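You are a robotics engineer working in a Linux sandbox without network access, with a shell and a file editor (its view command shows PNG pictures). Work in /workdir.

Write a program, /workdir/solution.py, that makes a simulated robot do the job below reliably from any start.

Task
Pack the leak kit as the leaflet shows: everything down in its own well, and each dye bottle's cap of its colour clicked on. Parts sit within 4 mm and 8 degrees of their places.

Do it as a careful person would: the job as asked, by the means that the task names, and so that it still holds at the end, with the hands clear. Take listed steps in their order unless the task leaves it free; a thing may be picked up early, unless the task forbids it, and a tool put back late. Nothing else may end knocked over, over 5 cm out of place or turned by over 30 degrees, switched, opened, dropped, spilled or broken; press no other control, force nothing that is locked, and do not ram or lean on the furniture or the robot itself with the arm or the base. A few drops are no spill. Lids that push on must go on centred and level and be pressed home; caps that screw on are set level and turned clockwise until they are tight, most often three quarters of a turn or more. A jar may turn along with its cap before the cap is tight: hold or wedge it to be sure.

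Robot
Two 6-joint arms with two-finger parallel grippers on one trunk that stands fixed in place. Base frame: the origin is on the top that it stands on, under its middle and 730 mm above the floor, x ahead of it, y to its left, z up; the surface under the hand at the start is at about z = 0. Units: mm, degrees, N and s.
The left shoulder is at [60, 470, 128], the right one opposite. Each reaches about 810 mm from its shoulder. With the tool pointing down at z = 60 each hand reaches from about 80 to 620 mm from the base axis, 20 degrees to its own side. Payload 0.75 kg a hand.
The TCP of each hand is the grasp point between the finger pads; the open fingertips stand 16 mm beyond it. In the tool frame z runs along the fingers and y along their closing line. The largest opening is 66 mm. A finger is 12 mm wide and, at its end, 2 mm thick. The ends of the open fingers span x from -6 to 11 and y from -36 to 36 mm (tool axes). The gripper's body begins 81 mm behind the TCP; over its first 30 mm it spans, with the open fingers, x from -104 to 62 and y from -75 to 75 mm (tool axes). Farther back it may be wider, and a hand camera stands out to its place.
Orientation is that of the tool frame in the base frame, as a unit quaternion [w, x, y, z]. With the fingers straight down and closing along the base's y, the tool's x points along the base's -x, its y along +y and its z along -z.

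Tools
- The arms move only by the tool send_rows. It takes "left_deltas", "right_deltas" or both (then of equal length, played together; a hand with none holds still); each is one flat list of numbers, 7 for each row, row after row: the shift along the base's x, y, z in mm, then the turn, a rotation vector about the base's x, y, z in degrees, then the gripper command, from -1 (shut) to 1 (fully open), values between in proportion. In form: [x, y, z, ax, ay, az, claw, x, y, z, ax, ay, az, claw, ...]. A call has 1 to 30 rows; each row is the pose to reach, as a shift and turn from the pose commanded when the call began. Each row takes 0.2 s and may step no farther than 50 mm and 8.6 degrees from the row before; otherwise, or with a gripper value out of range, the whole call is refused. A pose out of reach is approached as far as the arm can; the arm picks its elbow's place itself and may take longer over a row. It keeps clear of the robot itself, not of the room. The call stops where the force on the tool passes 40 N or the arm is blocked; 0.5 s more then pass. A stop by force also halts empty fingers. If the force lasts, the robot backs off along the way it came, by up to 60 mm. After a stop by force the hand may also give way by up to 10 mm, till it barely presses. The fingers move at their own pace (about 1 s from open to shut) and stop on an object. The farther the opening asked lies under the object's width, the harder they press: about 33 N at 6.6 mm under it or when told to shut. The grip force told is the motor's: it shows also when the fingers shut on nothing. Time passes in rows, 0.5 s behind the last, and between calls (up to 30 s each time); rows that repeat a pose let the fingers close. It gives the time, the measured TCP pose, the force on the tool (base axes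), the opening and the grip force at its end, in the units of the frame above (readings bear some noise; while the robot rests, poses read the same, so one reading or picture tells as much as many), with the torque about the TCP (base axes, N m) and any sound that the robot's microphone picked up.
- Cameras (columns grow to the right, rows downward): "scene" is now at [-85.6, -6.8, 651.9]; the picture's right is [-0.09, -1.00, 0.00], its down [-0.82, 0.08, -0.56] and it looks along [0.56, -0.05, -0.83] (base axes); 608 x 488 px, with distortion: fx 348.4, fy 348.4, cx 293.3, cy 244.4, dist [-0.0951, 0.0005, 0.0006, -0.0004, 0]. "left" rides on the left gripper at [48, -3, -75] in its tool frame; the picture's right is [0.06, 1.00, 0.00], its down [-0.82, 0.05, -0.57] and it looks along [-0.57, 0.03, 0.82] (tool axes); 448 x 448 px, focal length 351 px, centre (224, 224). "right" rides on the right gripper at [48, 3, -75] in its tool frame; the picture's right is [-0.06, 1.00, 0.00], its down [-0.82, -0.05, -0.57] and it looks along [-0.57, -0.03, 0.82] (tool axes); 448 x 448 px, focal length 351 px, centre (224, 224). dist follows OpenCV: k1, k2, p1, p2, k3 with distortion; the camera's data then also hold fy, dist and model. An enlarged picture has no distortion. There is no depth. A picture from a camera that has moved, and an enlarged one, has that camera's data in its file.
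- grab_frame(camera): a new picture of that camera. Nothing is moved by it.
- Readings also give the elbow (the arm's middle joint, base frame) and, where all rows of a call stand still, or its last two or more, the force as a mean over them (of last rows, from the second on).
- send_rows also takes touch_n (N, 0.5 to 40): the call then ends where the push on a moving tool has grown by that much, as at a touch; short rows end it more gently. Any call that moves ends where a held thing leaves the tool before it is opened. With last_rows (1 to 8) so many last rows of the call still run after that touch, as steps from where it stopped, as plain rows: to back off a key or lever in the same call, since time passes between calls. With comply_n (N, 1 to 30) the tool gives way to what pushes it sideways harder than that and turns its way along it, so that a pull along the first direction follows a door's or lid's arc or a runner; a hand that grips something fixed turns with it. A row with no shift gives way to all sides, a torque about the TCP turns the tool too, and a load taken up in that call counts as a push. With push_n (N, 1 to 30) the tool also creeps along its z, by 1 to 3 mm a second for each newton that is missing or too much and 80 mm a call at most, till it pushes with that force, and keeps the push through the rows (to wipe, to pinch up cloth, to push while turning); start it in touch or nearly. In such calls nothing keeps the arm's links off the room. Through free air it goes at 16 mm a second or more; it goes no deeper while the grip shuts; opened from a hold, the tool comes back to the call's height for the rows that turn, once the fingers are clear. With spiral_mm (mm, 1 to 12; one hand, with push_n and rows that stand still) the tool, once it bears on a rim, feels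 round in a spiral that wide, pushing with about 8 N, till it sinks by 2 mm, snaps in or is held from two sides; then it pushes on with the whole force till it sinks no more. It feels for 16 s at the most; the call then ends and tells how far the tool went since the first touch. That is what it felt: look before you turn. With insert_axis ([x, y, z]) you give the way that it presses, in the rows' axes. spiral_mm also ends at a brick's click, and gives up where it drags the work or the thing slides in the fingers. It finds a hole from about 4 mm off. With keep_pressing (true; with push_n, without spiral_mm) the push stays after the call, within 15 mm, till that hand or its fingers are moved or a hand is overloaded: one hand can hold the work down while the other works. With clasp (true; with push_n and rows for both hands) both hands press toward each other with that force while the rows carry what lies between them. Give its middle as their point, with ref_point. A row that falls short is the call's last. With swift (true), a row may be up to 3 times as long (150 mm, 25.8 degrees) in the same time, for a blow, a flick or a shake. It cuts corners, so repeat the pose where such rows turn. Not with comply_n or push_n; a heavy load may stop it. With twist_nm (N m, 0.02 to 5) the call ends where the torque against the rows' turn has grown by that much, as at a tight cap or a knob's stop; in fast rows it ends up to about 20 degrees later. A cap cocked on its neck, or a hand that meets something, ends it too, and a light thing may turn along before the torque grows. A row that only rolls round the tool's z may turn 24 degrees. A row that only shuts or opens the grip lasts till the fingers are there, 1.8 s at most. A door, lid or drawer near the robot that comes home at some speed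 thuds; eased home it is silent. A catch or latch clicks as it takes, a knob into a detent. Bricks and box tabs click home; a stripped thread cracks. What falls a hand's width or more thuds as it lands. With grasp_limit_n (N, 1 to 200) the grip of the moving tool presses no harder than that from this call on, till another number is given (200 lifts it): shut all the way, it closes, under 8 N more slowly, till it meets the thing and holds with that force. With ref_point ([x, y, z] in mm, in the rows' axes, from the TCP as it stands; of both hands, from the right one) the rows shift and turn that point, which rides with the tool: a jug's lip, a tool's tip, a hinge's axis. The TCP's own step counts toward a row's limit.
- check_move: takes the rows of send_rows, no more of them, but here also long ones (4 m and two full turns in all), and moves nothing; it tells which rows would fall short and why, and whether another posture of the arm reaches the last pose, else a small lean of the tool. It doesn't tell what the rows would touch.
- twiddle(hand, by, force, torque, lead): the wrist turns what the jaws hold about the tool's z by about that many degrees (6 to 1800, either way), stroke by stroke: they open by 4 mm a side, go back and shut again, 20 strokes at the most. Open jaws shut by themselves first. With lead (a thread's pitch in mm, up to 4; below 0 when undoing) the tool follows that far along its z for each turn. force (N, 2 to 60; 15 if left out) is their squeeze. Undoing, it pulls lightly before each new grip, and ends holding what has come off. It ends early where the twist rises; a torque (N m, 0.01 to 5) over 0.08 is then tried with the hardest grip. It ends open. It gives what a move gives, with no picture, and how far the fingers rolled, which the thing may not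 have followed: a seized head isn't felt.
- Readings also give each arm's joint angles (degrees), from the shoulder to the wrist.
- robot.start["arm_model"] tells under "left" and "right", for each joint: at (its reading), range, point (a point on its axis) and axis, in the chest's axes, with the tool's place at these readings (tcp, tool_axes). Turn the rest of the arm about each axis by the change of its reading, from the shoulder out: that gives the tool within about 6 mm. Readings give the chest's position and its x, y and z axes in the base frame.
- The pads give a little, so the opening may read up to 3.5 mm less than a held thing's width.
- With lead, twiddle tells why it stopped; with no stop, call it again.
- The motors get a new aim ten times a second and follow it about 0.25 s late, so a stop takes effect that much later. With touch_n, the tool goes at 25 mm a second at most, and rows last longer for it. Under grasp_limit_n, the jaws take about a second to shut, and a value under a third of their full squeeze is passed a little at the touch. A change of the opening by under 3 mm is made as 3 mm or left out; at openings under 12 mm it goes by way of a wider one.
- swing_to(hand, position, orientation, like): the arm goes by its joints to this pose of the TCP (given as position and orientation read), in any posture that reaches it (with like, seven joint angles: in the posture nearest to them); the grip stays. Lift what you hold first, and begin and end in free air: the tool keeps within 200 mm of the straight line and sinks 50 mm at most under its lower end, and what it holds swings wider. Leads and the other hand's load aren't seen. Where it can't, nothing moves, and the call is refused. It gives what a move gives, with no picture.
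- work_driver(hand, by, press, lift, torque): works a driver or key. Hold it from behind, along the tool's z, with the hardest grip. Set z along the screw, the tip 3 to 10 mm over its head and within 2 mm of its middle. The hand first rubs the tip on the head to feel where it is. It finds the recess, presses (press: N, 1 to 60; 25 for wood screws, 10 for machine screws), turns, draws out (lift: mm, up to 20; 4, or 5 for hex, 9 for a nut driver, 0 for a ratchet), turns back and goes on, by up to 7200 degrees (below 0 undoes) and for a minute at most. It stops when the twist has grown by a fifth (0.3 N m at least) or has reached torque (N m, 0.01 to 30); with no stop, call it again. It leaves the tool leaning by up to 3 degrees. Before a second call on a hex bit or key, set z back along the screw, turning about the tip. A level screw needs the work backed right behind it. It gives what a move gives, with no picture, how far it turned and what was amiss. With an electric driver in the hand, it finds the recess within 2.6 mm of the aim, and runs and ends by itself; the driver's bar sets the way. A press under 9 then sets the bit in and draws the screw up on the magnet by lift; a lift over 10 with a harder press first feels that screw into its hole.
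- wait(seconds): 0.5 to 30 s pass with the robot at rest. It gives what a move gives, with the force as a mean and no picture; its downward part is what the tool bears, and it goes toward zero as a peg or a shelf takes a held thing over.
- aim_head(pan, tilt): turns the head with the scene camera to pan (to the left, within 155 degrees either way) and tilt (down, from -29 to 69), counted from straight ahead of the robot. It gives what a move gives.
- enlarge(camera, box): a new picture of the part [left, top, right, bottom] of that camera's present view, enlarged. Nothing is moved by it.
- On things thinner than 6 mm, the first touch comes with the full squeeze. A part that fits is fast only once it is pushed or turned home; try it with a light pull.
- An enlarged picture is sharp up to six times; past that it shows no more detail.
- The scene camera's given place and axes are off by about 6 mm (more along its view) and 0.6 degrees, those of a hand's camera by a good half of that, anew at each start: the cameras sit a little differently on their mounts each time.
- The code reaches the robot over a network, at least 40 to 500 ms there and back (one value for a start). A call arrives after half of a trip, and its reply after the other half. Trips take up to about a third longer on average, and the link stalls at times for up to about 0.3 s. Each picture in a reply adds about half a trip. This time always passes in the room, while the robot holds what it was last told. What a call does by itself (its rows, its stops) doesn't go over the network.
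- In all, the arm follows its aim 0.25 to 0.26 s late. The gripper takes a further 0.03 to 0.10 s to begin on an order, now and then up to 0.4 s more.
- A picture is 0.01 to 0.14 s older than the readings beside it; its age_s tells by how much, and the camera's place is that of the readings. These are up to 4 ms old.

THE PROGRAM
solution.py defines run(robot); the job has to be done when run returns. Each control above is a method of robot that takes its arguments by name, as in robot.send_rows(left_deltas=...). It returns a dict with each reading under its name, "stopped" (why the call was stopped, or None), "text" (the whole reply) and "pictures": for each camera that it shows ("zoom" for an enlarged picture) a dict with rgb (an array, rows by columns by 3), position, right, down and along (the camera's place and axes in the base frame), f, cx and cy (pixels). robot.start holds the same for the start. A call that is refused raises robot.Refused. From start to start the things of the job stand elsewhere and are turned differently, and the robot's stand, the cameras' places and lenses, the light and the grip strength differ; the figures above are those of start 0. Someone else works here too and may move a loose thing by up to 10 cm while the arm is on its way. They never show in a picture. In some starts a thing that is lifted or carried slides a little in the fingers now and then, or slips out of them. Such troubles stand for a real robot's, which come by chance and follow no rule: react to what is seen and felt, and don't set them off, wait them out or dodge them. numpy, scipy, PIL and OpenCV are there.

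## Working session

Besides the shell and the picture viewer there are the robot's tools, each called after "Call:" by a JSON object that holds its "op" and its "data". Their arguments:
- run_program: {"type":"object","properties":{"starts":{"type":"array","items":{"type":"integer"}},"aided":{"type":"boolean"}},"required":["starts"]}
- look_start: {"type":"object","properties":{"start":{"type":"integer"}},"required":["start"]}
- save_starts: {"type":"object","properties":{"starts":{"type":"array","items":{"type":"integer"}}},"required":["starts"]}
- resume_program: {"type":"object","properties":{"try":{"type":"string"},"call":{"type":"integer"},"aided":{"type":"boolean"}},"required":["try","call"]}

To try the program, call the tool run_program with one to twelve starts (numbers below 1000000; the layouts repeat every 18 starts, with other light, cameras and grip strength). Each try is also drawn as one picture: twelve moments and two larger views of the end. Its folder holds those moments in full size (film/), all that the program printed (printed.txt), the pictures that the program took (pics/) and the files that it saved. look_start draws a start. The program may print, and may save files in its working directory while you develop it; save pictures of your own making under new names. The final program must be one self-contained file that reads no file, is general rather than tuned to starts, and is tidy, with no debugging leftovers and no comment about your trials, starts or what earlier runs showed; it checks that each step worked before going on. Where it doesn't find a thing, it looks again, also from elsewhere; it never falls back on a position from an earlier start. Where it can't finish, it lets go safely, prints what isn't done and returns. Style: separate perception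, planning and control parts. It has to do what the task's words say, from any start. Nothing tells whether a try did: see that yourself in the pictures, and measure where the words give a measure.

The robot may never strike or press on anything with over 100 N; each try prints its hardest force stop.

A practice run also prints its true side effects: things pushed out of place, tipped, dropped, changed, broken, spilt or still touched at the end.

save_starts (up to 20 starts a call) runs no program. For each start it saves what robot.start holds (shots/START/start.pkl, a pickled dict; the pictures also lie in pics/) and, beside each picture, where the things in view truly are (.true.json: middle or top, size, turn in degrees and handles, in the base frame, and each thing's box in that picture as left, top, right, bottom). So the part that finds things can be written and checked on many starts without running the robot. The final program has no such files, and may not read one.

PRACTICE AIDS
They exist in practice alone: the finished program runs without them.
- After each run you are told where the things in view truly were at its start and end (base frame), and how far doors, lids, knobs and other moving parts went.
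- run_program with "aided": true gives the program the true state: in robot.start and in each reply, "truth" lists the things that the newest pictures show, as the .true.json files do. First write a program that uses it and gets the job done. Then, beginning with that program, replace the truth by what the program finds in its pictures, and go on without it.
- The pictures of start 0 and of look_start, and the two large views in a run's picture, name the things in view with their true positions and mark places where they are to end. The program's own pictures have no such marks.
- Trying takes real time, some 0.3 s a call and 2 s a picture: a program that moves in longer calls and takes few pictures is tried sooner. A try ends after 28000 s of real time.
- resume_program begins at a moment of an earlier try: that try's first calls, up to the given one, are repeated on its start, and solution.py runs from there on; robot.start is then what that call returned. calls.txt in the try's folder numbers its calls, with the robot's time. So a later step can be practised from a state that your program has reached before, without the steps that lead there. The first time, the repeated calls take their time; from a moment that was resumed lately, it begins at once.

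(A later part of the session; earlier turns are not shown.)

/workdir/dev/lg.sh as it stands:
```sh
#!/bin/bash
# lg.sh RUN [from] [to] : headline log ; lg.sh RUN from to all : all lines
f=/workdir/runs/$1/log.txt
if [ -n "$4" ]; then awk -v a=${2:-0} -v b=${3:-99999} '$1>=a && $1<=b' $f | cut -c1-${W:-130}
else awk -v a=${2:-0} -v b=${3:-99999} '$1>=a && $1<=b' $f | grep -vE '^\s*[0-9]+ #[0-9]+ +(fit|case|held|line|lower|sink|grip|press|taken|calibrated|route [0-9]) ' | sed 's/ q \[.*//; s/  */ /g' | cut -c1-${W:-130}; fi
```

Call:
{"op": "run_program", "data": {"starts": [10,7,4,0,2,13], "aided": true}}

```text
start 10: the program ran to its end; ended at 892 s after 741 calls; force stops 1, the hardest at 40 N; side effects: none; picture: runs/021_start10/film.png
truly, at the start (base frame, mm): widest drain bung middle [549.0, 168.0, 37.0], turned -18.0 degrees; wide drain bung middle [365.0, -300.0, 37.0], turned 90.0 degrees; narrow drain bung middle [273.0, 210.0, 25.0], turned 40.0 degrees; narrowest drain bung middle [457.0, -343.0, 37.0], turned 171.0 degrees; dye bottle middle [345.0, 319.0, 48.0], turned 64.0 degrees; dye bottle middle [284.0, -322.0, 36.0], turned -119.0 degrees; dye bottle middle [331.0, 199.0, 48.0], turned 170.0 degrees; sniffer bell middle [624.0, -460.0, 38.0], turned -24.0 degrees; pressure gauge middle [476.0, -466.0, 25.0], turned -14.0 degrees; smoke pellet pack middle [607.0, 282.0, 30.0], turned 82.0 degrees; purple torch middle [605.0, -210.0, 31.0], turned 90.0 degrees; long listening rod middle [605.0, -55.0, 26.0], turned 90.0 degrees; short listening rod middle [605.0, 100.0, 26.0], turned 90.0 degrees; bottle cap middle [655.0, -134.0, 22.0], turned -106.0 degrees; bottle cap middle [507.0, 260.0, 22.0], turned 70.0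 degrees; bottle cap middle [541.0, -258.0, 22.0], turned 94.0 degrees
truly, at the end (base frame, mm): widest drain bung middle [549.0, 168.0, 37.0], turned -18.0 degrees; wide drain bung middle [365.0, -300.0, 37.0], turned 90.0 degrees; narrow drain bung middle [273.0, 210.0, 25.0], turned 40.0 degrees; narrowest drain bung middle [457.0, -343.0, 37.0], turned 171.0 degrees; dye bottle middle [415.0, 5.0, 54.0], turned 129.0 degrees; dye bottle middle [437.0, -144.0, 56.0], turned 134.0 degrees; dye bottle middle [437.0, -95.0, 56.0], turned -97.0 degrees; sniffer bell middle [624.0, -460.0, 38.0], turned -24.0 degrees; pressure gauge middle [476.0, -466.0, 25.0], turned -14.0 degrees; smoke pellet pack middle [607.0, 282.0, 30.0], turned 82.0 degrees; purple torch middle [605.0, -210.0, 31.0], turned 90.0 degrees; long listening rod middle [605.0, -55.0, 26.0], turned 90.0 degrees; short listening rod middle [605.0, 100.0, 26.0], turned 90.0 degrees; bottle cap middle [655.0, -134.0, 22.0], turned -106.0 degrees; bottle cap middle [437.0, -144.0, 88.0], turned 85.0 degrees; bottle cap middle [437.0, -95.0, 88.0], turned -88.0 degrees
setback: stopped in row 3 (right hand): the force on the tool passed its limit at 40 N (the readings are from after the stop); the commanded pose is now the measured one
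setback: stopped in row 7 (right hand): the held thing left the tool; the commanded pose is now the measured one

start 7: the program ran to its end; ended at 516 s after 337 calls; force stops 0; side effects: none; picture: runs/021_start7/film.png
truly, at the start (base frame, mm): widest drain bung middle [638.0, 416.0, 37.0], turned -55.0 degrees; wide drain bung middle [282.0, -174.0, 28.0], turned 146.0 degrees; narrow drain bung middle [309.0, 353.0, 37.0], turned 11.0 degrees; narrowest drain bung middle [595.0, -172.0, 37.0], turned 7.0 degrees; dye bottle middle [465.0, 386.0, 48.0], turned 21.0 degrees; dye bottle middle [364.0, -115.0, 48.0], turned 46.0 degrees; dye bottle middle [422.0, 281.0, 48.0], turned 124.0 degrees; sniffer bell middle [323.0, -294.0, 38.0], turned -24.0 degrees; pressure gauge middle [545.0, -312.0, 25.0], turned 175.0 degrees; smoke pellet pack middle [492.0, 471.0, 30.0], turned -6.0 degrees; purple torch middle [605.0, -60.0, 31.0], turned 90.0 degrees; long listening rod middle [605.0, 95.0, 26.0], turned 90.0 degrees; short listening rod middle [606.0, 250.0, 26.0], turned 90.0 degrees; bottle cap middle [638.0, -314.0, 22.0], turned 159.0 degrees; bottle cap middle [650.0, 347.0, 22.0], turned 119.0 degrees; bottle cap middle [391.0, -301.0, 22.0], turned -164.0 degrees
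truly, at the end (base frame, mm): widest drain bung middle [638.0, 416.0, 37.0], turned -55.0 degrees; wide drain bung middle [282.0, -174.0, 28.0], turned 146.0 degrees; narrow drain bung middle [309.0, 353.0, 37.0], turned 11.0 degrees; narrowest drain bung middle [595.0, -172.0, 37.0], turned 7.0 degrees; dye bottle middle [465.0, 386.0, 48.0], turned 21.0 degrees; dye bottle middle [438.0, 5.0, 56.0], turned 16.0 degrees; dye bottle middle [438.0, 55.0, 56.0], turned 151.0 degrees; sniffer bell middle [323.0, -294.0, 38.0], turned -24.0 degrees; pressure gauge middle [545.0, -312.0, 25.0], turned 175.0 degrees; smoke pellet pack middle [492.0, 471.0, 30.0], turned -6.0 degrees; purple torch middle [605.0, -60.0, 31.0], turned 90.0 degrees; long listening rod middle [605.0, 95.0, 26.0], turned 90.0 degrees; short listening rod middle [606.0, 250.0, 26.0], turned 90.0 degrees; bottle cap middle [638.0, -314.0, 22.0], turned 159.0 degrees; bottle cap middle [438.0, 5.0, 88.0], turned 159.0 degrees; bottle cap middle [438.0, 55.0, 89.0], turned -159.0 degrees
setback: it is not where it was
setback: it is not where it was
setback: it is not where it was
setback: it is not where it was
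setback: it is not where it was
setback: it is not where it was
setback: it is not where it was
setback: it is not where it was
too many setbacks

start 4: the program ran to its end; ended at 1019 s after 808 calls; force stops 4, the hardest at 40 N; side effects: none; picture: runs/021_start4/film.png
truly, at the start (base frame, mm): widest drain bung middle [484.0, 331.0, 37.0], turned -87.0 degrees; wide drain bung middle [429.0, -282.0, 37.0], turned 95.0 degrees; narrow drain bung middle [475.0, 235.0, 37.0], turned -96.0 degrees; narrowest drain bung middle [582.0, -474.0, 37.0], turned 55.0 degrees; dye bottle middle [383.0, 329.0, 48.0], turned 54.0 degrees; dye bottle middle [307.0, -331.0, 14.0], turned 102.0 degrees; dye bottle middle [334.0, 177.0, 36.0], turned 136.0 degrees; sniffer bell middle [573.0, -354.0, 38.0], turned 142.0 degrees; pressure gauge middle [667.0, -471.0, 25.0], turned 151.0 degrees; smoke pellet pack middle [628.0, 308.0, 30.0], turned 41.0 degrees; purple torch middle [655.0, -210.0, 31.0], turned 90.0 degrees; long listening rod middle [655.0, -55.0, 26.0], turned 90.0 degrees; short listening rod middle [655.0, 100.0, 26.0], turned 90.0 degrees; bottle cap middle [690.0, -87.0, 22.0], turned 33.0 degrees; bottle cap middle [712.0, 193.0, 21.0], turned 156.0 degrees; bottle cap middle [493.0, -346.0, 22.0], turned -20.0 degrees
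truly, at the end (base frame, mm): widest drain bung middle [484.0, 331.0, 37.0], turned -87.0 degrees; wide drain bung middle [429.0, -282.0, 37.0], turned 95.0 degrees; narrow drain bung middle [475.0, 235.0, 37.0], turned -96.0 degrees; narrowest drain bung middle [582.0, -474.0, 37.0], turned 55.0 degrees; dye bottle middle [488.0, -194.0, 56.0], turned 175.0 degrees; dye bottle middle [487.0, -145.0, 56.0], turned -68.0 degrees; dye bottle middle [488.0, -94.0, 56.0], turned 57.0 degrees; sniffer bell middle [573.0, -354.0, 38.0], turned 142.0 degrees; pressure gauge middle [667.0, -471.0, 25.0], turned 151.0 degrees; smoke pellet pack middle [628.0, 308.0, 30.0], turned 41.0 degrees; purple torch middle [655.0, -210.0, 31.0], turned 90.0 degrees; long listening rod middle [655.0, -55.0, 26.0], turned 90.0 degrees; short listening rod middle [655.0, 100.0, 26.0], turned 90.0 degrees; bottle cap middle [690.0, -87.0, 22.0], turned 33.0 degrees; bottle cap middle [487.0, -145.0, 88.0], turned -120.0 degrees; bottle cap middle [488.0, -94.0, 88.0], turned 52.0 degrees
setback: stopped in row 3 (right hand): the force on the tool passed its limit at 40 N (the readings are from after the stop); the commanded pose is now the measured one
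setback: stopped in row 16 (right hand): the force on the tool passed its limit at 40 N (the readings are from after the stop); the commanded pose is now the measured one
setback: stopped in row 3 (right hand): the force on the tool passed its limit at 40 N (the readings are from after the stop); the commanded pose is now the measured one
setback: the arm did not arrive
setback: it does not go in
setback: it is not where it was
setback: stopped in row 3 (right hand): the force on the tool passed its limit at 40 N (the readings are from after the stop); the commanded pose is now the measured one
setback: no hand can take the green cap
too many setbacks

start 0: the program ran to its end; ended at 889 s after 728 calls; force stops 0; side effects: none; picture: runs/021_start0/film.png
truly, at the start (base frame, mm): widest drain bung middle [465.0, 300.0, 37.0], turned 90.0 degrees; wide drain bung middle [356.0, -386.0, 37.0], turned 14.0 degrees; narrow drain bung middle [365.0, 160.0, 37.0], turned 90.0 degrees; narrowest drain bung middle [559.0, -348.0, 37.0], turned -61.0 degrees; dye bottle middle [497.0, 212.0, 48.0], turned 125.0 degrees; dye bottle middle [246.0, -356.0, 14.0], turned -87.0 degrees; dye bottle middle [361.0, 212.0, 48.0], turned 21.0 degrees; sniffer bell middle [450.0, -478.0, 38.0], turned 150.0 degrees; pressure gauge middle [483.0, -356.0, 25.0], turned 70.0 degrees; smoke pellet pack middle [579.0, 258.0, 30.0], turned -33.0 degrees; purple torch middle [605.0, -210.0, 31.0], turned 90.0 degrees; long listening rod middle [605.0, -55.0, 26.0], turned 90.0 degrees; short listening rod middle [605.0, 100.0, 26.0], turned 90.0 degrees; bottle cap middle [640.0, -370.0, 22.0], turned 32.0 degrees; bottle cap middle [372.0, 317.0, 22.0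], turned -115.0 degrees; bottle cap middle [640.0, -98.0, 22.0], turned -179.0 degrees
truly, at the end (base frame, mm): widest drain bung middle [465.0, 300.0, 37.0], turned 90.0 degrees; wide drain bung middle [356.0, -386.0, 37.0], turned 14.0 degrees; narrow drain bung middle [365.0, 160.0, 37.0], turned 90.0 degrees; narrowest drain bung middle [559.0, -348.0, 37.0], turned -61.0 degrees; dye bottle middle [439.0, -196.0, 56.0], turned -13.0 degrees; dye bottle middle [251.0, -351.0, 14.0], turned -90.0 degrees; dye bottle middle [437.0, -96.0, 56.0], turned 75.0 degrees; sniffer bell middle [450.0, -478.0, 38.0], turned 150.0 degrees; pressure gauge middle [483.0, -356.0, 25.0], turned 70.0 degrees; smoke pellet pack middle [579.0, 258.0, 30.0], turned -33.0 degrees; purple torch middle [605.0, -210.0, 31.0], turned 90.0 degrees; long listening rod middle [605.0, -55.0, 26.0], turned 90.0 degrees; short listening rod middle [605.0, 100.0, 26.0], turned 90.0 degrees; bottle cap middle [439.0, -196.0, 88.0], turned -97.0 degrees; bottle cap middle [373.0, 316.0, 22.0], turned -29.0 degrees; bottle cap middle [437.0, -96.0, 88.0], turned -92.0 degrees
setback: the pose of the blue cap is in doubt
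setback: the pose of the blue cap is in doubt

start 2: the program ran to its end; ended at 882 s after 769 calls; force stops 0; side effects: none; picture: runs/021_start2/film.png
truly, at the start (base frame, mm): widest drain bung middle [485.0, 325.0, 37.0], turned 102.0 degrees; wide drain bung middle [283.0, -290.0, 25.0], turned -14.0 degrees; narrow drain bung middle [336.0, 200.0, 37.0], turned 14.0 degrees; narrowest drain bung middle [659.0, -294.0, 37.0], turned -111.0 degrees; dye bottle middle [455.0, 210.0, 48.0], turned 90.0 degrees; dye bottle middle [361.0, -255.0, 48.0], turned -46.0 degrees; dye bottle middle [329.0, 286.0, 48.0], turned 14.0 degrees; sniffer bell middle [611.0, -405.0, 38.0], turned 115.0 degrees; pressure gauge middle [467.0, -320.0, 25.0], turned 0.0 degrees; smoke pellet pack middle [591.0, 247.0, 30.0], turned 19.0 degrees; purple torch middle [605.0, -160.0, 31.0], turned 90.0 degrees; long listening rod middle [605.0, -5.0, 26.0], turned 90.0 degrees; short listening rod middle [605.0, 150.0, 26.0], turned 90.0 degrees; bottle cap middle [611.0, -302.0, 22.0], turned 107.0 degrees; bottle cap middle [522.0, 215.0, 22.0], turned -144.0 degrees; bottle cap middle [506.0, -266.0, 22.0], turned -109.0 degrees
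truly, at the end (base frame, mm): widest drain bung middle [485.0, 325.0, 37.0], turned 102.0 degrees; wide drain bung middle [283.0, -290.0, 25.0], turned -14.0 degrees; narrow drain bung middle [336.0, 200.0, 37.0], turned 14.0 degrees; narrowest drain bung middle [659.0, -294.0, 37.0], turned -111.0 degrees; dye bottle middle [437.0, -146.0, 56.0], turned 134.0 degrees; dye bottle middle [438.0, -97.0, 56.0], turned -90.0 degrees; dye bottle middle [438.0, -47.0, 56.0], turned 99.0 degrees; sniffer bell middle [611.0, -405.0, 38.0], turned 115.0 degrees; pressure gauge middle [467.0, -320.0, 25.0], turned 0.0 degrees; smoke pellet pack middle [591.0, 247.0, 30.0], turned 19.0 degrees; purple torch middle [605.0, -160.0, 31.0], turned 90.0 degrees; long listening rod middle [605.0, -5.0, 26.0], turned 90.0 degrees; short listening rod middle [605.0, 150.0, 26.0], turned 90.0 degrees; bottle cap middle [437.0, -146.0, 88.0], turned -28.0 degrees; bottle cap middle [438.0, -97.0, 88.0], turned 83.0 degrees; bottle cap middle [438.0, -47.0, 88.0], turned -70.0 degrees
setback: the pose of the green cap is in doubt
setback: the pose of the green cap is in doubt

start 13: the program ran to its end; ended at 1194 s after 867 calls; force stops 0; side effects: none; picture: runs/021_start13/film.png
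truly, at the start (base frame, mm): widest drain bung middle [379.0, 304.0, 37.0], turned -156.0 degrees; wide drain bung middle [385.0, -309.0, 37.0], turned 13.0 degrees; narrow drain bung middle [439.0, 136.0, 37.0], turned -18.0 degrees; narrowest drain bung middle [369.0, -453.0, 37.0], turned 97.0 degrees; dye bottle middle [526.0, 227.0, 48.0], turned -151.0 degrees; dye bottle middle [316.0, -372.0, 14.0], turned 89.0 degrees; dye bottle middle [454.0, 195.0, 48.0], turned 12.0 degrees; sniffer bell middle [524.0, -393.0, 38.0], turned -85.0 degrees; pressure gauge middle [699.0, -325.0, 25.0], turned 46.0 degrees; smoke pellet pack middle [508.0, 287.0, 30.0], turned 87.0 degrees; purple torch middle [655.0, -210.0, 31.0], turned 90.0 degrees; long listening rod middle [655.0, -55.0, 26.0], turned 90.0 degrees; short listening rod middle [655.0, 100.0, 26.0], turned 90.0 degrees; bottle cap middle [588.0, -433.0, 22.0], turned -125.0 degrees; bottle cap middle [650.0, 312.0, 22.0], turned -13.0 degrees; bottle cap middle [508.0, -266.0, 22.0], turned -62.0 degrees
truly, at the end (base frame, mm): widest drain bung middle [379.0, 304.0, 37.0], turned -156.0 degrees; wide drain bung middle [385.0, -309.0, 37.0], turned 13.0 degrees; narrow drain bung middle [439.0, 136.0, 37.0], turned -18.0 degrees; narrowest drain bung middle [369.0, -453.0, 37.0], turned 97.0 degrees; dye bottle middle [487.0, -195.0, 56.0], turned -101.0 degrees; dye bottle middle [487.0, -146.0, 56.0], turned -57.0 degrees; dye bottle middle [440.0, -435.0, 26.0], turned -105.0 degrees; sniffer bell middle [541.0, -446.0, 38.0], turned -84.0 degrees; pressure gauge middle [698.0, -325.0, 25.0], turned 46.0 degrees; smoke pellet pack middle [508.0, 287.0, 30.0], turned 87.0 degrees; purple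 torch middle [654.0, -210.0, 31.0], turned 90.0 degrees; long listening rod middle [654.0, -55.0, 26.0], turned 90.0 degrees; short listening rod middle [654.0, 100.0, 26.0], turned 90.0 degrees; bottle cap middle [487.0, -195.0, 88.0], turned -90.0 degrees; bottle cap middle [487.0, -146.0, 88.0], turned 142.0 degrees; bottle cap middle [471.0, -444.0, 26.0], turned 70.0 degrees
setback: it is not where it was
setback: it is not where it was
setback: it is not where it was
setback: it is not where it was
setback: it does not go in
setback: the pose of the blue cap is in doubt
```

```bash
cd /workdir && tail -qn1 runs/021_start*/log.txt; for s in 10 7; do echo == $s; dev/lg.sh 021_start$s | grep -v '^ *File\|^ '; done
```

```text
 888 #728 END real 1054 cpu 49
 891 #741 END real 1078 cpu 40
1193 #867 END real 1519 cpu 54
 882 #769 END real 1103 cpu 40
1017 #808 END real 1296 cpu 42
 515 #337 END real 561 cpu 27
== 10
== 7
```

```bash
cd /workdir && sed -i "s/s\/  \*\/ \/g'/s\/  *\/ \/g; s\/^ \/\/; s\/\\\\[ \/[\/g'/; s/'\$1>=a \&\& \$1<=b'/'\$2~\/^#\/ \&\& \$1>=a \&\& \$1<=b'/g" dev/lg.sh; cat dev/lg.sh; for s in 10; do echo == $s; dev/lg.sh 021_start$s; done
```

```text
#!/bin/bash
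# lg.sh RUN [from] [to] : headline log ; lg.sh RUN from to all : all lines
f=/workdir/runs/$1/log.txt
if [ -n "$4" ]; then awk -v a=${2:-0} -v b=${3:-99999} '$2~/^#/ && $1>=a && $1<=b' $f | cut -c1-${W:-130}
else awk -v a=${2:-0} -v b=${3:-99999} '$2~/^#/ && $1>=a && $1<=b' $f | grep -vE '^\s*[0-9]+ #[0-9]+ +(fit|case|held|line|lower|sink|grip|press|taken|calibrated|route [0-9]) ' | sed 's/ q \[.*//; s/  */ /g; s/^ //; s/\[ /[/g' | cut -c1-${W:-130}; fi
== 10
12 #11 FOUND 16 missing [] 4.03
106 #65 TAKE blue bottle left [327.5 201.9 47.8] tilt 29 w 28.20
118 #75 SET blue bottle final cost 2.13 tilt 30 lift 0.0
143 #92 PACKED blue bottle [-1. 0. -0. 0. -0.2 0. ] TRUE [5.8 -2.2 -0. ] tilt 0 yaw -84.0
154 #97 TAKE blue cap right [536.4 -256.4 21.6] tilt 20 w 19.40
170 #110 SET blue cap final cost 9.00 tilt 68 lift -0.0
181 #116 SOUND heard: snap
188 #124 LEFT blue cap [2.1 -0.5 1.3 -1.7 0.2 -0. ] TRUE [5.9 -1.7 -2.5] tilt 0 yaw -74.0
188 #127 TAKE blue cap right [433.1 -93.3 90.5] tilt 9 w 19.40
203 #137 PRESS ON blue cap
218 #152 LEFT blue cap [0.6 0.1 0.1 0.1 0.1 0. ] TRUE [6.5 -3.3 -1.4] tilt 0 yaw -73.0
218 #155 TAKE blue cap right [431.5 -92.7 89.4] tilt 0 w 19.40
230 #163 PRESS ON blue cap
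246 #178 LEFT blue cap [-0.2 0.8 -0. 0.1 0. 0. ] TRUE [6.2 -3. -1.2] tilt 0 yaw -74.0
246 #181 TAKE blue cap right [430.8 -92. 89.2] tilt 0 w 19.40
265 #191 PRESS ON blue cap
280 #206 LEFT blue cap [0. 0.3 0.1 0. 0. 0. ] TRUE [6. -2.4 -1.4] tilt 0 yaw -77.0
280 #209 TAKE blue cap right [431. -92.6 89.4] tilt 0 w 19.40
291 #217 PRESS ON blue cap
306 #232 LEFT blue cap [-0.1 -0.4 0. 0. 0. 0. ] TRUE [6.2 -1.8 -1.3] tilt 0 yaw -78.0
306 #235 TAKE blue cap right [430.8 -93.2 89.3] tilt 0 w 19.40
317 #244 PRESS ON blue cap
332 #259 LEFT blue cap [0.2 0.6 0.1 0. 0.1 0. ] TRUE [5.8 -1.8 -1.4] tilt 0 yaw -82.0
332 #262 TAKE blue cap right [431.2 -92.2 89.4] tilt 0 w 19.40
344 #271 PRESS ON blue cap
359 #286 LEFT blue cap [-0.2 0.2 -0. 0.1 0.1 0. ] TRUE [5.3 -2.3 -1.3] tilt 0 yaw -88.0
359 #289 TAKE red bottle right [279.3 -320.5 35.7] tilt 1 w 28.20
377 #301 SET red bottle final cost 0.40 tilt 1 lift 0.0
406 #324 PACKED red bottle [-0.3 0.7 1.2 -0.2 -0.1 -0. ] TRUE [6.2 -1.9 -1.3] tilt 0 yaw 135.0
412 #328 TAKE red cap left [504.4 262.9 21.6] tilt 31 w 19.40
417 #331 TAKE red cap left [501.2 259.1 22.1] tilt 30 w 19.40
426 #335 TAKE red cap left [502.9 263.9 22.6] tilt 31 w 19.40
447 #350 SET red cap final cost 4.35 tilt 60 lift 0.0
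465 #361 SOUND heard: snap
472 #369 LEFT red cap [0.9 -0.8 0.3 -0.1 -0.1 0. ] TRUE [6.5 -2.2 -2.8] tilt 0 yaw 81.0
479 #373 TAKE red cap right [432.5 -142.8 90.8] tilt 10 w 19.40
495 #384 PRESS ON red cap
511 #399 LEFT red cap [1.6 -0.7 -0.1 0.1 0. -0. ] TRUE [5.7 -1.2 -2.4] tilt 0 yaw 86.0
511 #402 TAKE red cap right [433.3 -142.8 90.4] tilt 10 w 19.40
531 #414 PRESS ON red cap
541 #423 STOPPED stopped in row 3 (right hand): the force on the tool passed its limit at 40 N (the readings are from after the st
541 #423 SETBACK stopped in row 3 (right hand): the force on the tool passed its limit at 40 N (the readings are from after the st
547 #432 TAKE red cap right [435.6 -142.4 84.7] tilt 9 w 19.40
563 #442 PRESS ON red cap
579 #457 LEFT red cap [0.1 -1.1 0. -0.1 0. -0. ] TRUE [6.3 -1.8 -2.5] tilt 0 yaw 85.0
579 #460 TAKE red cap right [431.7 -143.2 90.5] tilt 10 w 19.40
596 #472 PRESS ON red cap
611 #487 LEFT red cap [-0.4 -1. -0.3 0. 0. -0. ] TRUE [5.8 -1.9 -2.2] tilt 0 yaw 82.0
611 #490 TAKE red cap right [431.2 -143.1 90.2] tilt 10 w 19.40
631 #503 PRESS ON red cap
647 #518 LEFT red cap [-0.2 -0.3 0. -0. -0. 0. ] TRUE [5.6 -1.7 -2.6] tilt 0 yaw 87.0
647 #521 TAKE red cap right [431.4 -142.3 90.6] tilt 0 w 19.40
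657 #529 PRESS ON red cap
673 #544 LEFT red cap [-0.2 0.2 -0.2 -0. 0. -0. ] TRUE [5.5 -2.2 -2.3] tilt 0 yaw 85.0
678 #548 TAKE green bottle left [341.7 322. 47.9] tilt 9 w 28.20
694 #561 SET green bottle [344.7 -32.7 42. ] cost 9.43 tilt 11 lift 0.0
694 #561 route 4.06 0.01
705 #570 LEFT green bottle [-84.6 160.2 21.5 0.3 -0. 0. ] TRUE [5.5 -2.4 -1.5] tilt 0 yaw 113.0
712 #574 TAKE green bottle right [347.5 -32.6 77.5] tilt 10 w 28.20
733 #588 SET green bottle final cost 0.42 tilt 11 lift -0.0
736 #589 STOPPED stopped in row 7 (right hand): the held thing left the tool; the commanded pose is now the measured one
736 #589 SETBACK stopped in row 7 (right hand): the held thing left the tool; the commanded pose is now the measured one
746 #599 FOUND [('green bottle', [406.0, 8.0, 56.0])] missing [] 0.73
746 #600 plan green bottle False 0.18
746 #600 plan green bottle False 0.19
746 #600 TAKE green bottle right [405.9 7.9 55.9] tilt 28 w 28.20
767 #612 SET green bottle [378.8 -15.6 55.5] cost 0.00 tilt 27 lift 0.0
777 #623 LEFT green bottle [-23.8 202.3 -1.8 -59.6 69.6 -0. ] TRUE [4.8 -2.5 -0.3] tilt 90 yaw 131.0
777 #626 plan green bottle False 0.19
777 #626 plan green bottle False 0.18
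777 #626 TAKE green bottle right [408.2 9.5 54.3] tilt 28 w 28.20
792 #638 SET green bottle [380.8 -14.1 55.3] cost 0.00 tilt 27 lift 0.0
801 #648 LEFT green bottle [-22.9 202.4 -1.8 -59.2 69.9 -0. ] TRUE [4.9 -2.6 -0.2] tilt 90 yaw 130.0
801 #651 plan green bottle False 0.17
801 #651 plan green bottle False 0.17
801 #651 TAKE green bottle right [409.1 9.6 54.2] tilt 28 w 28.20
817 #665 SET green bottle [381.6 -13.8 55.3] cost 0.00 tilt 28 lift 0.0
827 #676 LEFT green bottle [-22.7 201.7 -1.9 -59.1 70.2 -0. ] TRUE [4.7 -2.9 -0.2] tilt 90 yaw 130.0
827 #679 plan green bottle False 0.20
827 #679 plan green bottle False 0.20
827 #679 TAKE green bottle right [409.3 8.9 54.2] tilt 28 w 28.20
843 #692 SET green bottle [381.8 -14.4 55.4] cost 0.00 tilt 28 lift 0.0
857 #708 LEFT green bottle [-22.3 201.8 -1.9 -57.9 71.3 -0. ] TRUE [5.2 -2.9 -0.1] tilt 90 yaw 129.0
857 #711 plan green bottle False 0.19
857 #711 plan green bottle False 0.19
857 #711 TAKE green bottle right [409.8 8.9 54.1] tilt 28 w 28.20
870 #722 SET green bottle [381.8 -13.8 55.3] cost 0.00 tilt 27 lift -0.0
882 #735 LEFT green bottle [-22. 200.5 -2. -57.6 71.4 -0. ] TRUE [5. -2.7 -0.1] tilt 90 yaw 129.0
891 #741 AUDIT []
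891 #741 END real 1078 cpu 40
```

```bash
cd /workdir && grep -h SOUND runs/021_*/log.txt | awk '{$1="";$2="";print}' | sort | uniq -c; for s in 7 0 4; do echo == $s; W=110 dev/lg.sh 021_start$s | awk '/PRESS ON/{p++} {if(/TAKE .* cap/ && match($0,/ (8[4-9]|9[0-9])\.[0-9]*\]/)) next; if(/PRESS ON/) next; if(/LEFT .* cap/ && last==$4$5) next; if(/LEFT/) last=$4$5; print}'; done
```

```text
     13   SOUND heard: snap
== 7
12 #11 FOUND 16 missing [] 4.54
120 #65 TAKE blue bottle left [416. 284.3 47.8] tilt 19 w 28.20
134 #75 SET blue bottle final cost 1.12 tilt 21 lift 0.0
159 #94 PACKED blue bottle [-0.4 0.9 0.2 -0. -0. -0. ] TRUE [7.1 -2.3 -0.2] tilt 0 yaw 153.0
166 #98 TAKE blue cap right [387.5 -300.8 21.6] tilt 30 w 19.40
180 #109 SET blue cap final cost 2.96 tilt 60 lift 0.0
210 #128 LEFT blue cap [1. -0.4 0.6 0.1 0. -0. ] TRUE [5.7 -3.2 -1.2] tilt 0 yaw -159.0
228 #138 SETBACK it is not where it was
235 #145 FOUND [('blue cap', [432.0, 58.0, 91.0])] missing [] 0.34
235 #146 TAKE blue cap left [432.2 58.2 91. ] tilt 20 w 19.40
245 #151 SETBACK it is not where it was
252 #158 FOUND [('blue cap', [432.0, 58.0, 91.0])] missing [] 0.32
252 #159 TAKE blue cap left [432.1 58.2 91. ] tilt 20 w 19.40
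261 #164 SETBACK it is not where it was
268 #171 FOUND [('blue cap', [432.0, 58.0, 91.0])] missing [] 0.38
268 #172 TAKE blue cap left [432.1 58.2 91. ] tilt 20 w 19.40
278 #177 SETBACK it is not where it was
285 #184 FOUND [('blue cap', [432.0, 58.0, 91.0])] missing [] 0.38
285 #185 TAKE blue cap left [432.2 58.2 91. ] tilt 20 w 19.40
293 #188 SETBACK it is not where it was
299 #195 FOUND [('blue cap', [432.0, 58.0, 91.0])] missing [] 0.37
299 #196 TAKE blue cap left [432.1 58.2 91. ] tilt 20 w 19.40
309 #201 SETBACK it is not where it was
316 #208 FOUND [('blue cap', [432.0, 58.0, 91.0])] missing [] 0.39
316 #209 TAKE red bottle right [360.3 -113.5 47.8] tilt 9 w 28.20
333 #219 SET red bottle final cost 0.65 tilt 11 lift -0.0
372 #248 PACKED red bottle [0.4 0.9 1. 0.2 -0.1 -0. ] TRUE [7. -2.4 -1.1] tilt 0 yaw 16.0
381 #252 TAKE red cap left [643.2 351.4 21.9] tilt 10 w 19.40
394 #262 SET red cap [446.3 352.5 21.7] cost 18.25 tilt 8 lift 0.0
418 #274 LEFT red cap [5.1 337.4 -68.6 45.6 -77.6 -0.2] TRUE [9. -2.6 0.3] tilt 90 yaw -61.0
418 #277 TAKE red cap left [437. 345.6 21.7] tilt 40 w 19.40
438 #288 SET red cap final cost 1.91 tilt 50 lift 0.0
462 #300 SOUND heard: snap
485 #315 SETBACK it is not where it was
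492 #322 FOUND [('red cap', [432.0, 8.0, 90.0])] missing [] 0.34
500 #326 SETBACK it is not where it was
507 #333 FOUND [('red cap', [432.0, 8.0, 90.0])] missing [] 0.34
515 #337 SETBACK it is not where it was
515 #337 END real 561 cpu 27
== 0
9 #11 FOUND 16 missing [] 4.22
108 #66 TAKE blue bottle left [360.7 213.1 47.9] tilt 39 w 28.20
121 #76 SET blue bottle final cost 1.45 tilt 40 lift 0.0
155 #103 PACKED blue bottle [0.7 0.3 1.1 -0. -0. 0. ] TRUE [3.1 -0.9 -1.1] tilt 0 yaw 67.0
155 #106 plan blue cap False 0.01
163 #107 TAKE blue cap right [641.4 -98.3 21.7] tilt 33 w 19.40
172 #111 TAKE blue cap right [637.1 -97.3 21.9] tilt 30 w 19.40
180 #115 plan blue cap False 0.01
180 #115 TAKE blue cap right [640.4 -97.4 22.3] tilt 32 w 19.40
189 #119 SETBACK the pose of the blue cap is in doubt
189 #122 TAKE blue cap right [637.1 -97.4 22.3] tilt 31 w 19.40
200 #128 TAKE blue cap right [640.9 -97.5 22.4] tilt 31 w 19.40
209 #132 plan blue cap False 0.01
209 #132 TAKE blue cap right [637.5 -97.1 22.2] tilt 40 w 19.40
217 #136 SETBACK the pose of the blue cap is in doubt
217 #139 TAKE blue cap right [640.8 -97.5 22.9] tilt 40 w 19.40
230 #150 SET blue cap [507.1 -455.5 21.7] cost 19.61 tilt 38 lift 2.7
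248 #162 LEFT blue cap [72. -351.8 -68.2 90.4 -0.4 0. ] TRUE [3.2 -2. -0.2] tilt 90 yaw 1.0
248 #165 TAKE blue cap right [507.8 -446. 22.2] tilt 30 w 19.40
261 #177 SET blue cap final cost 2.97 tilt 60 lift 0.0
276 #184 SOUND heard: snap
374 #276 plan red bottle False 0.18
374 #276 plan red bottle False 0.19
374 #276 TAKE red bottle right [243.8 -355.9 13.9] tilt 22 w 28.20
391 #288 SET red bottle [279.2 -353.5 13.5] cost 0.00 tilt 20 lift 0.0
401 #298 LEFT red bottle [-192. -210.9 -43. 4.2 -90.2 -0. ] TRUE [2.9 -0.7 0.9] tilt 90 yaw -87.0
401 #301 plan red bottle False 0.19
401 #301 plan red bottle False 0.21
401 #301 TAKE red bottle right [243.1 -355.3 13.1] tilt 20 w 28.20
416 #313 SET red bottle [279.5 -353.6 13.4] cost 0.00 tilt 19 lift 0.0
426 #324 LEFT red bottle [-192.2 -211.2 -43.2 3.1 -90.4 -0. ] TRUE [3.1 -0.4 1.2] tilt 90 yaw -88.0
426 #327 plan red bottle False 0.19
426 #327 plan red bottle False 0.21
426 #327 TAKE red bottle right [242.9 -355.6 12.8] tilt 20 w 28.20
440 #337 SET red bottle [279.4 -354.2 13.2] cost 0.00 tilt 19 lift 0.0
450 #348 LEFT red bottle [-191.9 -210.8 -43.7 2. -90.9 -0. ] TRUE [2.8 -0.8 1.6] tilt 90 yaw -88.0
450 #351 plan red bottle False 0.18
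450 #351 plan red bottle False 0.18
450 #351 TAKE red bottle right [243.2 -355.2 12.4] tilt 19 w 28.20
467 #364 SET red bottle [279.9 -354.4 12.3] cost 0.00 tilt 20 lift 0.0
467 #364 route 4.46 0.01
476 #373 LEFT red bottle [-192. -212.4 -44.2 1.7 -91.5 -0. ] TRUE [2.9 -1.1 2.2] tilt 90 yaw -89.0
476 #376 plan red bottle False 0.15
476 #376 plan red bottle False 0.16
476 #376 TAKE red bottle right [243.1 -356.9 11.8] tilt 9 w 28.20
490 #386 SET red bottle [280.5 -356. 13.4] cost 0.00 tilt 7 lift -0.0
500 #397 LEFT red bottle [-189.4 -211.8 -43.5 1.2 -91. -0. ] TRUE [2.3 -0.8 1.5] tilt 90 yaw -89.0
500 #400 plan red bottle False 0.19
500 #400 plan red bottle False 0.19
500 #400 TAKE red bottle right [245.7 -356.2 12.5] tilt 9 w 28.20
514 #411 SET red bottle [281.7 -355.7 13. ] cost 0.00 tilt 8 lift 0.0
527 #425 LEFT red bottle [-188.8 -212. -43.8 0.8 -91.1 0. ] TRUE [2.7 -0.6 1.8] tilt 90 yaw -89.0
527 #428 plan red bottle False 0.19
527 #428 plan red bottle False 0.20
527 #428 TAKE red bottle right [246.3 -356.4 12.2] tilt 9 w 28.20
542 #440 SET red bottle [283. -356.2 13.4] cost 0.00 tilt 8 lift -0.0
558 #456 LEFT red bottle [-185.6 -205.4 -43.6 -0.1 -90.9 0. ] TRUE [1.5 -1.2 1.5] tilt 90 yaw -90.0
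562 #460 TAKE green bottle left [497.3 213. 47.8] tilt 9 w 28.20
578 #472 SET green bottle [347.8 -34.3 42. ] cost 9.37 tilt 10 lift 0.0
578 #472 route 4.04 0.04
591 #483 LEFT green bottle [-88. 160.3 21.5 0.2 0.1 -0. ] TRUE [2. -1.9 -1.6] tilt 0 yaw -160.0
598 #487 TAKE green bottle right [347. -34.1 77.6] tilt 0 w 28.20
613 #497 SET green bottle final cost 0.40 tilt 0 lift 0.0
643 #518 PACKED green bottle [0.5 0.3 0.9 -0.2 0.1 0. ] TRUE [2.4 -0.9 -0.9] tilt 0 yaw -25.0
643 #521 TAKE green cap right [640. -370.6 21.9] tilt 10 w 19.40
664 #537 SET green cap [513.1 -453.9 21.7] cost 17.54 tilt 9 lift 1.3
678 #546 LEFT green cap [68. -250.3 -68.1 -77.6 -45. 0.3] TRUE [3.4 -0.7 -0.1] tilt 90 yaw -150.0
678 #549 TAKE green cap right [503.6 -444.3 22.1] tilt 30 w 19.40
692 #561 SET green cap final cost 2.75 tilt 60 lift 0.0
707 #570 SOUND heard: snap
742 #607 TAKE green cap right [435.9 -194.6 90. ] tilt 10 w 19.40
763 #617 TAKE green cap right [435.9 -194.2 90. ] tilt 10 w 19.40
888 #728 AUDIT []
888 #728 END real 1054 cpu 49
== 4
12 #11 FOUND 16 missing [] 3.85
122 #66 TAKE blue bottle left [332.4 176.5 35.8] tilt 39 w 28.20
141 #80 SET blue bottle final cost 2.61 tilt 39 lift 0.0
177 #108 BLOCKED blue bottle TRUE [1.1 2.3 -21.5] tilt 1 yaw -149.0
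203 #133 PACKED blue bottle [0.7 -0.5 0.8 -0.2 0.1 -0. ] TRUE [3.1 1.1 -0.9] tilt 0 yaw -147.0
210 #137 TAKE blue cap right [493.1 -347.2 21.7] tilt 31 w 19.40
224 #149 SET blue cap final cost 2.73 tilt 60 lift 0.0
248 #161 SOUND heard: snap
253 #168 LEFT blue cap [-1.4 1.4 0.1 0.1 -0. -0. ] TRUE [2.1 0.4 -2.3] tilt 0 yaw -154.0
283 #192 STOPPED stopped in row 3 (right hand): the force on the tool passed its limit at 40 N (the readings a
283 #192 SETBACK stopped in row 3 (right hand): the force on the tool passed its limit at 40 N (the readings a
285 #194 SET blue cap [492.3 -334.6 12. ] cost 10.88 tilt 10 lift 0.0
290 #195 STOPPED stopped in row 16 (right hand): the force on the tool passed its limit at 40 N (the readings 
290 #195 SETBACK stopped in row 16 (right hand): the force on the tool passed its limit at 40 N (the readings 
292 #197 SET blue cap [484.7 -94.2 78. ] cost 0.00 tilt 9 lift 0.0
292 #197 route 1.56 0.09
307 #207 BLOCKED blue cap TRUE [2.2 -1.1 -1. ] tilt 5 yaw -153.0
318 #217 BLOCKED blue cap TRUE [6.4 2.5 -9.3] tilt 5 yaw -153.0
333 #229 BLOCKED blue cap TRUE [5.8 1.5 -7.8] tilt 3 yaw -152.0
345 #245 TAKE blue cap right [484.7 -94.2 90. ] tilt 10 w 19.40
378 #268 STOPPED stopped in row 3 (right hand): the force on the tool passed its limit at 40 N (the readings a
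378 #268 SETBACK stopped in row 3 (right hand): the force on the tool passed its limit at 40 N (the readings a
380 #270 SET blue cap [470.3 -312.6 12. ] cost 11.18 tilt 10 lift -0.0
393 #272 SETBACK the arm did not arrive
396 #274 SET blue cap [484.6 -94.4 78.2] cost 0.00 tilt 10 lift 0.0
396 #274 route 1.55 0.10
423 #291 BLOCKED blue cap TRUE [3. 5.3 2.6] tilt 5 yaw -157.0
434 #301 BLOCKED blue cap TRUE [6. 4.5 -8.5] tilt 4 yaw -157.0
450 #314 BLOCKED blue cap TRUE [4.8 3.7 -11.8] tilt 3 yaw -157.0
466 #328 BLOCKED blue cap TRUE [3.6 3.3 1.6] tilt 2 yaw -157.0
475 #335 BLOCKED blue cap TRUE [4.5 3.8 -8.4] tilt 2 yaw -157.0
486 #344 BLOCKED blue cap TRUE [4.3 3.5 -5.2] tilt 1 yaw -156.0
487 #345 SETBACK it does not go in
497 #355 TAKE blue cap right [484.7 -91.9 107.1] tilt 12 w 19.40
502 #360 SETBACK it is not where it was
508 #367 FOUND [('blue cap', [463.0, -147.0, 52.0])] missing [] 0.70
508 #368 TAKE blue cap right [462.6 -147.1 51.6] tilt 30 w 19.40
521 #378 SET blue cap final cost 2.70 tilt 60 lift -0.0
612 #464 plan red bottle False 0.19
612 #464 plan red bottle False 0.19
612 #464 TAKE red bottle right [305.7 -333.1 13.9] tilt 1 w 28.20
630 #475 SET red bottle [341.6 -324.6 13.9] cost 0.00 tilt 1 lift 0.0
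641 #488 LEFT red bottle [-179.9 -186.6 -42.4 17.2 -88.7 0. ] TRUE [1.6 1.2 0.4] tilt 90 yaw 101.0
641 #491 plan red bottle False 0.15
641 #491 plan red bottle False 0.17
641 #491 TAKE red bottle right [305.4 -332.2 13.6] tilt 1 w 28.20
656 #503 SET red bottle final cost 5.95 tilt 61 lift 10.0
674 #518 PACKED red bottle [0.3 0.2 1.1 0.3 0. -0. ] TRUE [2.4 -0.6 -1.1] tilt 0 yaw -62.0
680 #522 TAKE red cap left [710.9 193.9 21.7] tilt 45 w 24.00
697 #536 SET red cap [446.4 11.3 51.7] cost 18.36 tilt 16 lift 0.0
721 #555 LEFT red cap [-39.1 145.3 -38.2 89.7 0.1 -0. ] TRUE [3.5 0.3 -3.2] tilt 89 yaw 180.0
730 #560 TAKE red cap right [446.5 -0.3 52.2] tilt 40 w 19.40
745 #571 SET red cap final cost 1.82 tilt 48 lift 0.0
745 #571 route 4.21 0.14
766 #585 SOUND heard: snap
867 #675 STOPPED stopped in row 3 (right hand): the force on the tool passed its limit at 40 N (the readings a
867 #675 SETBACK stopped in row 3 (right hand): the force on the tool passed its limit at 40 N (the readings a
939 #738 TAKE green bottle left [381.1 329. 47.7] tilt 29 w 28.20
955 #751 SET green bottle [397.7 -91.8 42. ] cost 10.14 tilt 30 lift -0.0
955 #751 route 4.12 0.08
972 #766 LEFT green bottle [-85.8 101.4 21.1 -0.3 -0.1 -0. ] TRUE [2.4 1.2 -1.2] tilt 0 yaw 129.0
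979 #770 TAKE green bottle right [399.6 -94.2 77.2] tilt 10 w 28.20
992 #780 SET green bottle final cost 0.63 tilt 10 lift 0.0
1017 #802 PACKED green bottle [0.3 0.3 1.2 -0.2 -0. -0. ] TRUE [2.2 1.3 -1.2] tilt 0 yaw 175.0
1017 #805 plan green cap False 0.01
1017 #805 plan green cap False 0.01
1017 #805 SETBACK no hand can take the green cap
1017 #808 plan green cap False 0.01
1017 #808 plan green cap False 0.01
1017 #808 SETBACK no hand can take the green cap
1017 #808 END real 1296 cpu 42
```

```bash
cd /workdir && for s in 10 4 0 2 13 7; do grep -B4 -A0 SOUND runs/021_start$s/log.txt | grep -E "sink|press|SOUND|lower" | cut -c1-90 | sed 's/  */ /g'; done | head -60; W=100 dev/lg.sh 021_start4 268 283 all; W=100 dev/lg.sh 021_start7 180 228 all
```

```text
 178 #113 lower [-0.5 -0.6 1.1 -0.2 -0. -0.2] 1
 179 #114 sink [-1.2 -1. 0.9 -0.4 0.6 -0. ]
 180 #115 sink [ 0. -0.5 2.5 -0.5 0.9 -0.1]
 181 #116 SOUND heard: snap
 462 #358 lower [-1.5 0.3 1.7 0.7 0.7 -0.2] 1
 463 #359 sink [-0.6 1.3 -3.1 1.5 1.1 0.1]
 464 #360 sink [0.1 0.7 0.1 1.5 1.2 0.3]
 465 #361 SOUND heard: snap
 243 #157 lower [ 0.6 -1.1 0.5 -0.2 -0.2 0.1] 1
 244 #158 sink [-1.1 -0. -1.7 -0.7 0.7 0.6]
 246 #159 sink [-0.2 -0.2 0.4 -0.6 0.6 0.3]
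 247 #160 press 6 [-0.6 -0.8 -0.7 1.3 1.2 -1.1] F [ 0.4 -0.7 15.5]
 248 #161 SOUND heard: snap
 763 #582 lower [ 0.1 -0.6 1. 0.6 -0.8 -0.1] 1
 764 #583 sink [-0.3 0.1 1.6 0.4 -0.5 0.2]
 765 #584 sink [-0.5 0.5 1.7 0. -0.2 0.4]
 766 #585 SOUND heard: snap
 273 #181 lower [-1.1 0. 0.4 -0.5 0.3 -0. ] 1
 274 #182 sink [-0.3 -0.3 0.7 -0.7 0.6 -0.3]
 275 #183 sink [-0. 0.3 0.4 -0.6 0.4 -0.1]
 276 #184 SOUND heard: snap
 703 #567 lower [-0.7 -0.2 0.9 -1.3 0.2 0.1] 2
 704 #568 sink [-1. 0.6 0.5 -1.1 1.2 -0.2]
 706 #569 sink [-0.5 -0.2 0.5 -1.3 0.8 0.2]
 707 #570 SOUND heard: snap
 199 #141 lower [ 0.8 -0.9 -0.4 -0.8 0.7 -0.3] 1
 200 #142 sink [-0. -0.1 -0.4 -1. 1.1 -0.2]
 202 #143 sink [-0.2 0.2 0.9 -1. 0.4 0.3]
 203 #144 press 6 [-0.6 -2.2 -0.9 -1.3 -1.6 1.3] F [ 1.1 1.7 16. ]
 204 #145 SOUND heard: snap
 485 #412 lower [-1.1 0.3 0.5 -1.4 0.1 -0.3] 2
 486 #413 sink [ 0. -0.4 1.4 -1.3 0.3 0. ]
 488 #414 sink [ 0.7 -0.8 1. -1.1 0.2 0. ]
 489 #415 SOUND heard: snap
 719 #619 lower [-0.3 -0.6 -1.6 -0.3 1. -0.2] 1
 720 #620 sink [-0.5 -0.5 0.6 0.2 0.7 0.2]
 721 #621 sink [ 0.5 -0. 1.2 0.2 0.8 0. ]
 722 #622 SOUND heard: snap
 209 #119 lower [-1.1 0.5 -0.4 -0.7 0.8 0.3] 2
 210 #120 sink [ 0.6 0.6 1.3 -0.7 0.8 0. ]
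 211 #121 sink [-0.1 0.1 -0.2 -1.2 1.5 -0.1]
 213 #122 press 6 [-2.3 -2.8 -0.5 -1.8 -1.6 1.6] F [ 0.1 3.6 15.1]
 214 #123 SOUND heard: snap
 698 #479 sink [-0.2 -1. 0.7 0.1 0.4 0.1]
 699 #480 press 6 [-1.5 1.4 -0.4 0.6 0.6 -0.1] F [ 1.6 -0.2 8.3]
 700 #481 press 10 [-0.6 0.4 -0.6 1. 0.8 -0.6] F [ 4.4 1.8 14.9]
 702 #482 SOUND heard: snap
 946 #675 lower [-0.1 -1. -2. -0.4 0.4 -0.1] 2
 948 #676 sink [-0.1 -0.6 2.1 0.1 0.5 -0.1]
 949 #677 SOUND heard: snap
 456 #296 lower [0.6 1.1 0.9 0.1 0.4 0.5] 2
 458 #297 sink [ 0.3 0.3 -0. 0.3 0.8 0.1]
 459 #298 sink [0.7 0.3 1.1 0.6 0.9 0.2]
 460 #299 press 6 [-2.3 0.6 -1.9 -1.3 1.7 1.2] F [ 1.2 -0.5 13.6]
 462 #300 SOUND heard: snap
 271 #181    line [-0.9  0.3  0.2  0.2  0. ] -> [-0.   0.5  0.2  0.2 -0.2] h5 3
 272 #182    lower [-0.2  0.2  1.1  0.1 -0.3  0.1] 1
 273 #183    grip 0.00 -> 17.60 33.20
 273 #183   taken True TRUE [ 2.3  0.2 -2. ] tilt 0 yaw -154.0
 273 #183 PRESS ON blue cap
 273 #184    case d64 q0.89/193 [ 0.1 -0.   0.1 -0.   0.   0. ]
 273 #184    held d65 q0.87/31 [-0.2  0.1 -0.1 -0.  -0.6  0. ] w 17.60 
 275 #185    sink [-0.8  1.1  0.3  0.5 -0.7  0.1]
 276 #186    press 6 [-0.1 -0.6 -0.7  0.2 -0.3 -0.2] F [ 4.5  2.  17.7]
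 277 #187    press 10 [-0.3 -0.2 -0.   0.1 -0.1 -0.2] F [ 2.6  2.1 18.9]
 278 #188    press 14 [-0.1 -0.2  0.1  0.2 -0.2 -0.2] F [ 4.9  4.3 24.3]
 280 #189    press 18 [-0.5 -0.3 -0.1 -0.   0.  -0.1] F [ 6.9  4.4 25.5]
 281 #190    press 22 [-1.1 -2.3 -2.7 -0.5  0.3 -0.1] F [ 9.2  5.  28.5]
 282 #191    press 26 [-1.  -0.9 -1.6 -0.2  0.3 -0. ] F [ 8.7  5.9 28. ]
 283 #192 STOPPED stopped in row 3 (right hand): the force on the tool passed its limit at 40 N (the
 283 #192 SETBACK stopped in row 3 (right hand): the force on the tool passed its limit at 40 N (the
 180 #109    held d43 q0.98/52 [ 0.  -0.2 -0.1 -0.2 -0.4 -0.4] w 17.90 
 180 #109 SET blue cap final cost 2.96 tilt 60 lift 0.0 q [ 63.4  35.8  83.9 -80.4  28.6 -80.4]
 190 #112    case d44 q0.84/247 [-0.2  0.5  0.  -0.  -0.1  0.1]
 190 #112    held d45 q0.67/49 [ 0.1 -0.  -0.1 -0.  -0.3 -0. ] w 17.90 
 195 #115    line [ 0.6  1.2  0.8  0.2 -0. ] -> [-0.3 -0.  -0.1  0.4  0.4] h16 3
 195 #116    case d46 q0.87/226 [ 0.1 -0.  -0.2 -0.  -0.  -0. ]
 195 #116    held d47 q0.66/50 [ 0. -0. -0.  0.  0.  0.] w 17.90 
 195 #116    line [-0.2 -0.1 -0.   0.4 -0. ] -> [-0.2 -0.1 -0.   0.4 -0. ] h16 0
 197 #117    lower [-0.3 -0.1  1.8  0.  -0.2 -0.1] 1
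 199 #118    sink [-0.7 -0.3  0.1 -0.5  0.  -0.1]
 200 #119    sink [-0.4 -0.1  1.8 -0.6 -0.1 -0.2]
 202 #120    press 6 [-1.7 -0.8 -1.7  0.9  1.5 -0.9] F [ 2.7  0.1 11.4]
 203 #121    press 10 [-1.4 -2.3  0.   1.7  2.4 -1.8] F [ 5.   1.2 16.8]
 204 #123    held d48 q0.97/29 [ 0.  -0.   0.1  0.   0.1  0. ] w 17.90 
 207 #125    grip 37.40 -> 38.00 0.10
 210 #128    case d49 q0.89/366 [-0.3  0.4  0.3  0.1  0.  -0. ]
 210 #128    fit blue cap d50 q0.89/55 [ 1.  -0.4  0.6  0.1  0.  -0. ]
 210 #128 LEFT blue cap [ 1.  -0.4  0.6  0.1  0.  -0. ] TRUE [ 5.7 -3.2 -1.2] tilt 0 yaw -159.0
 220 #133 TAKE blue cap left [432.3  58.2  90.2] tilt 20 w 19.40 q [ 45.9  31.   72.7   4.4  59.3 15
 226 #136    case d51 q0.88/326 [-0.2  1.   0.  -0.  -0.  -0.2]
 226 #136    fit blue cap d52 q0.50/20 [-0.4 -0.6  0.   0.  -0.  -0. ]
 226 #136    fit blue cap d53 q0.50/20 [-0.4 -0.5  0.2  0.3 -0.1 -0. ]
 228 #138    case d54 q0.92/489 [ 0.6 -0.5  0.1 -0.   0.1  0.2]
 228 #138    fit blue cap d55 q0.00/0 [0. 0. 0. 0. 0. 0.]
 228 #138    fit blue cap d56 q0.00/0 [0. 0. 0. 0. 0. 0.]
 228 #138 SETBACK it is not where it was
```

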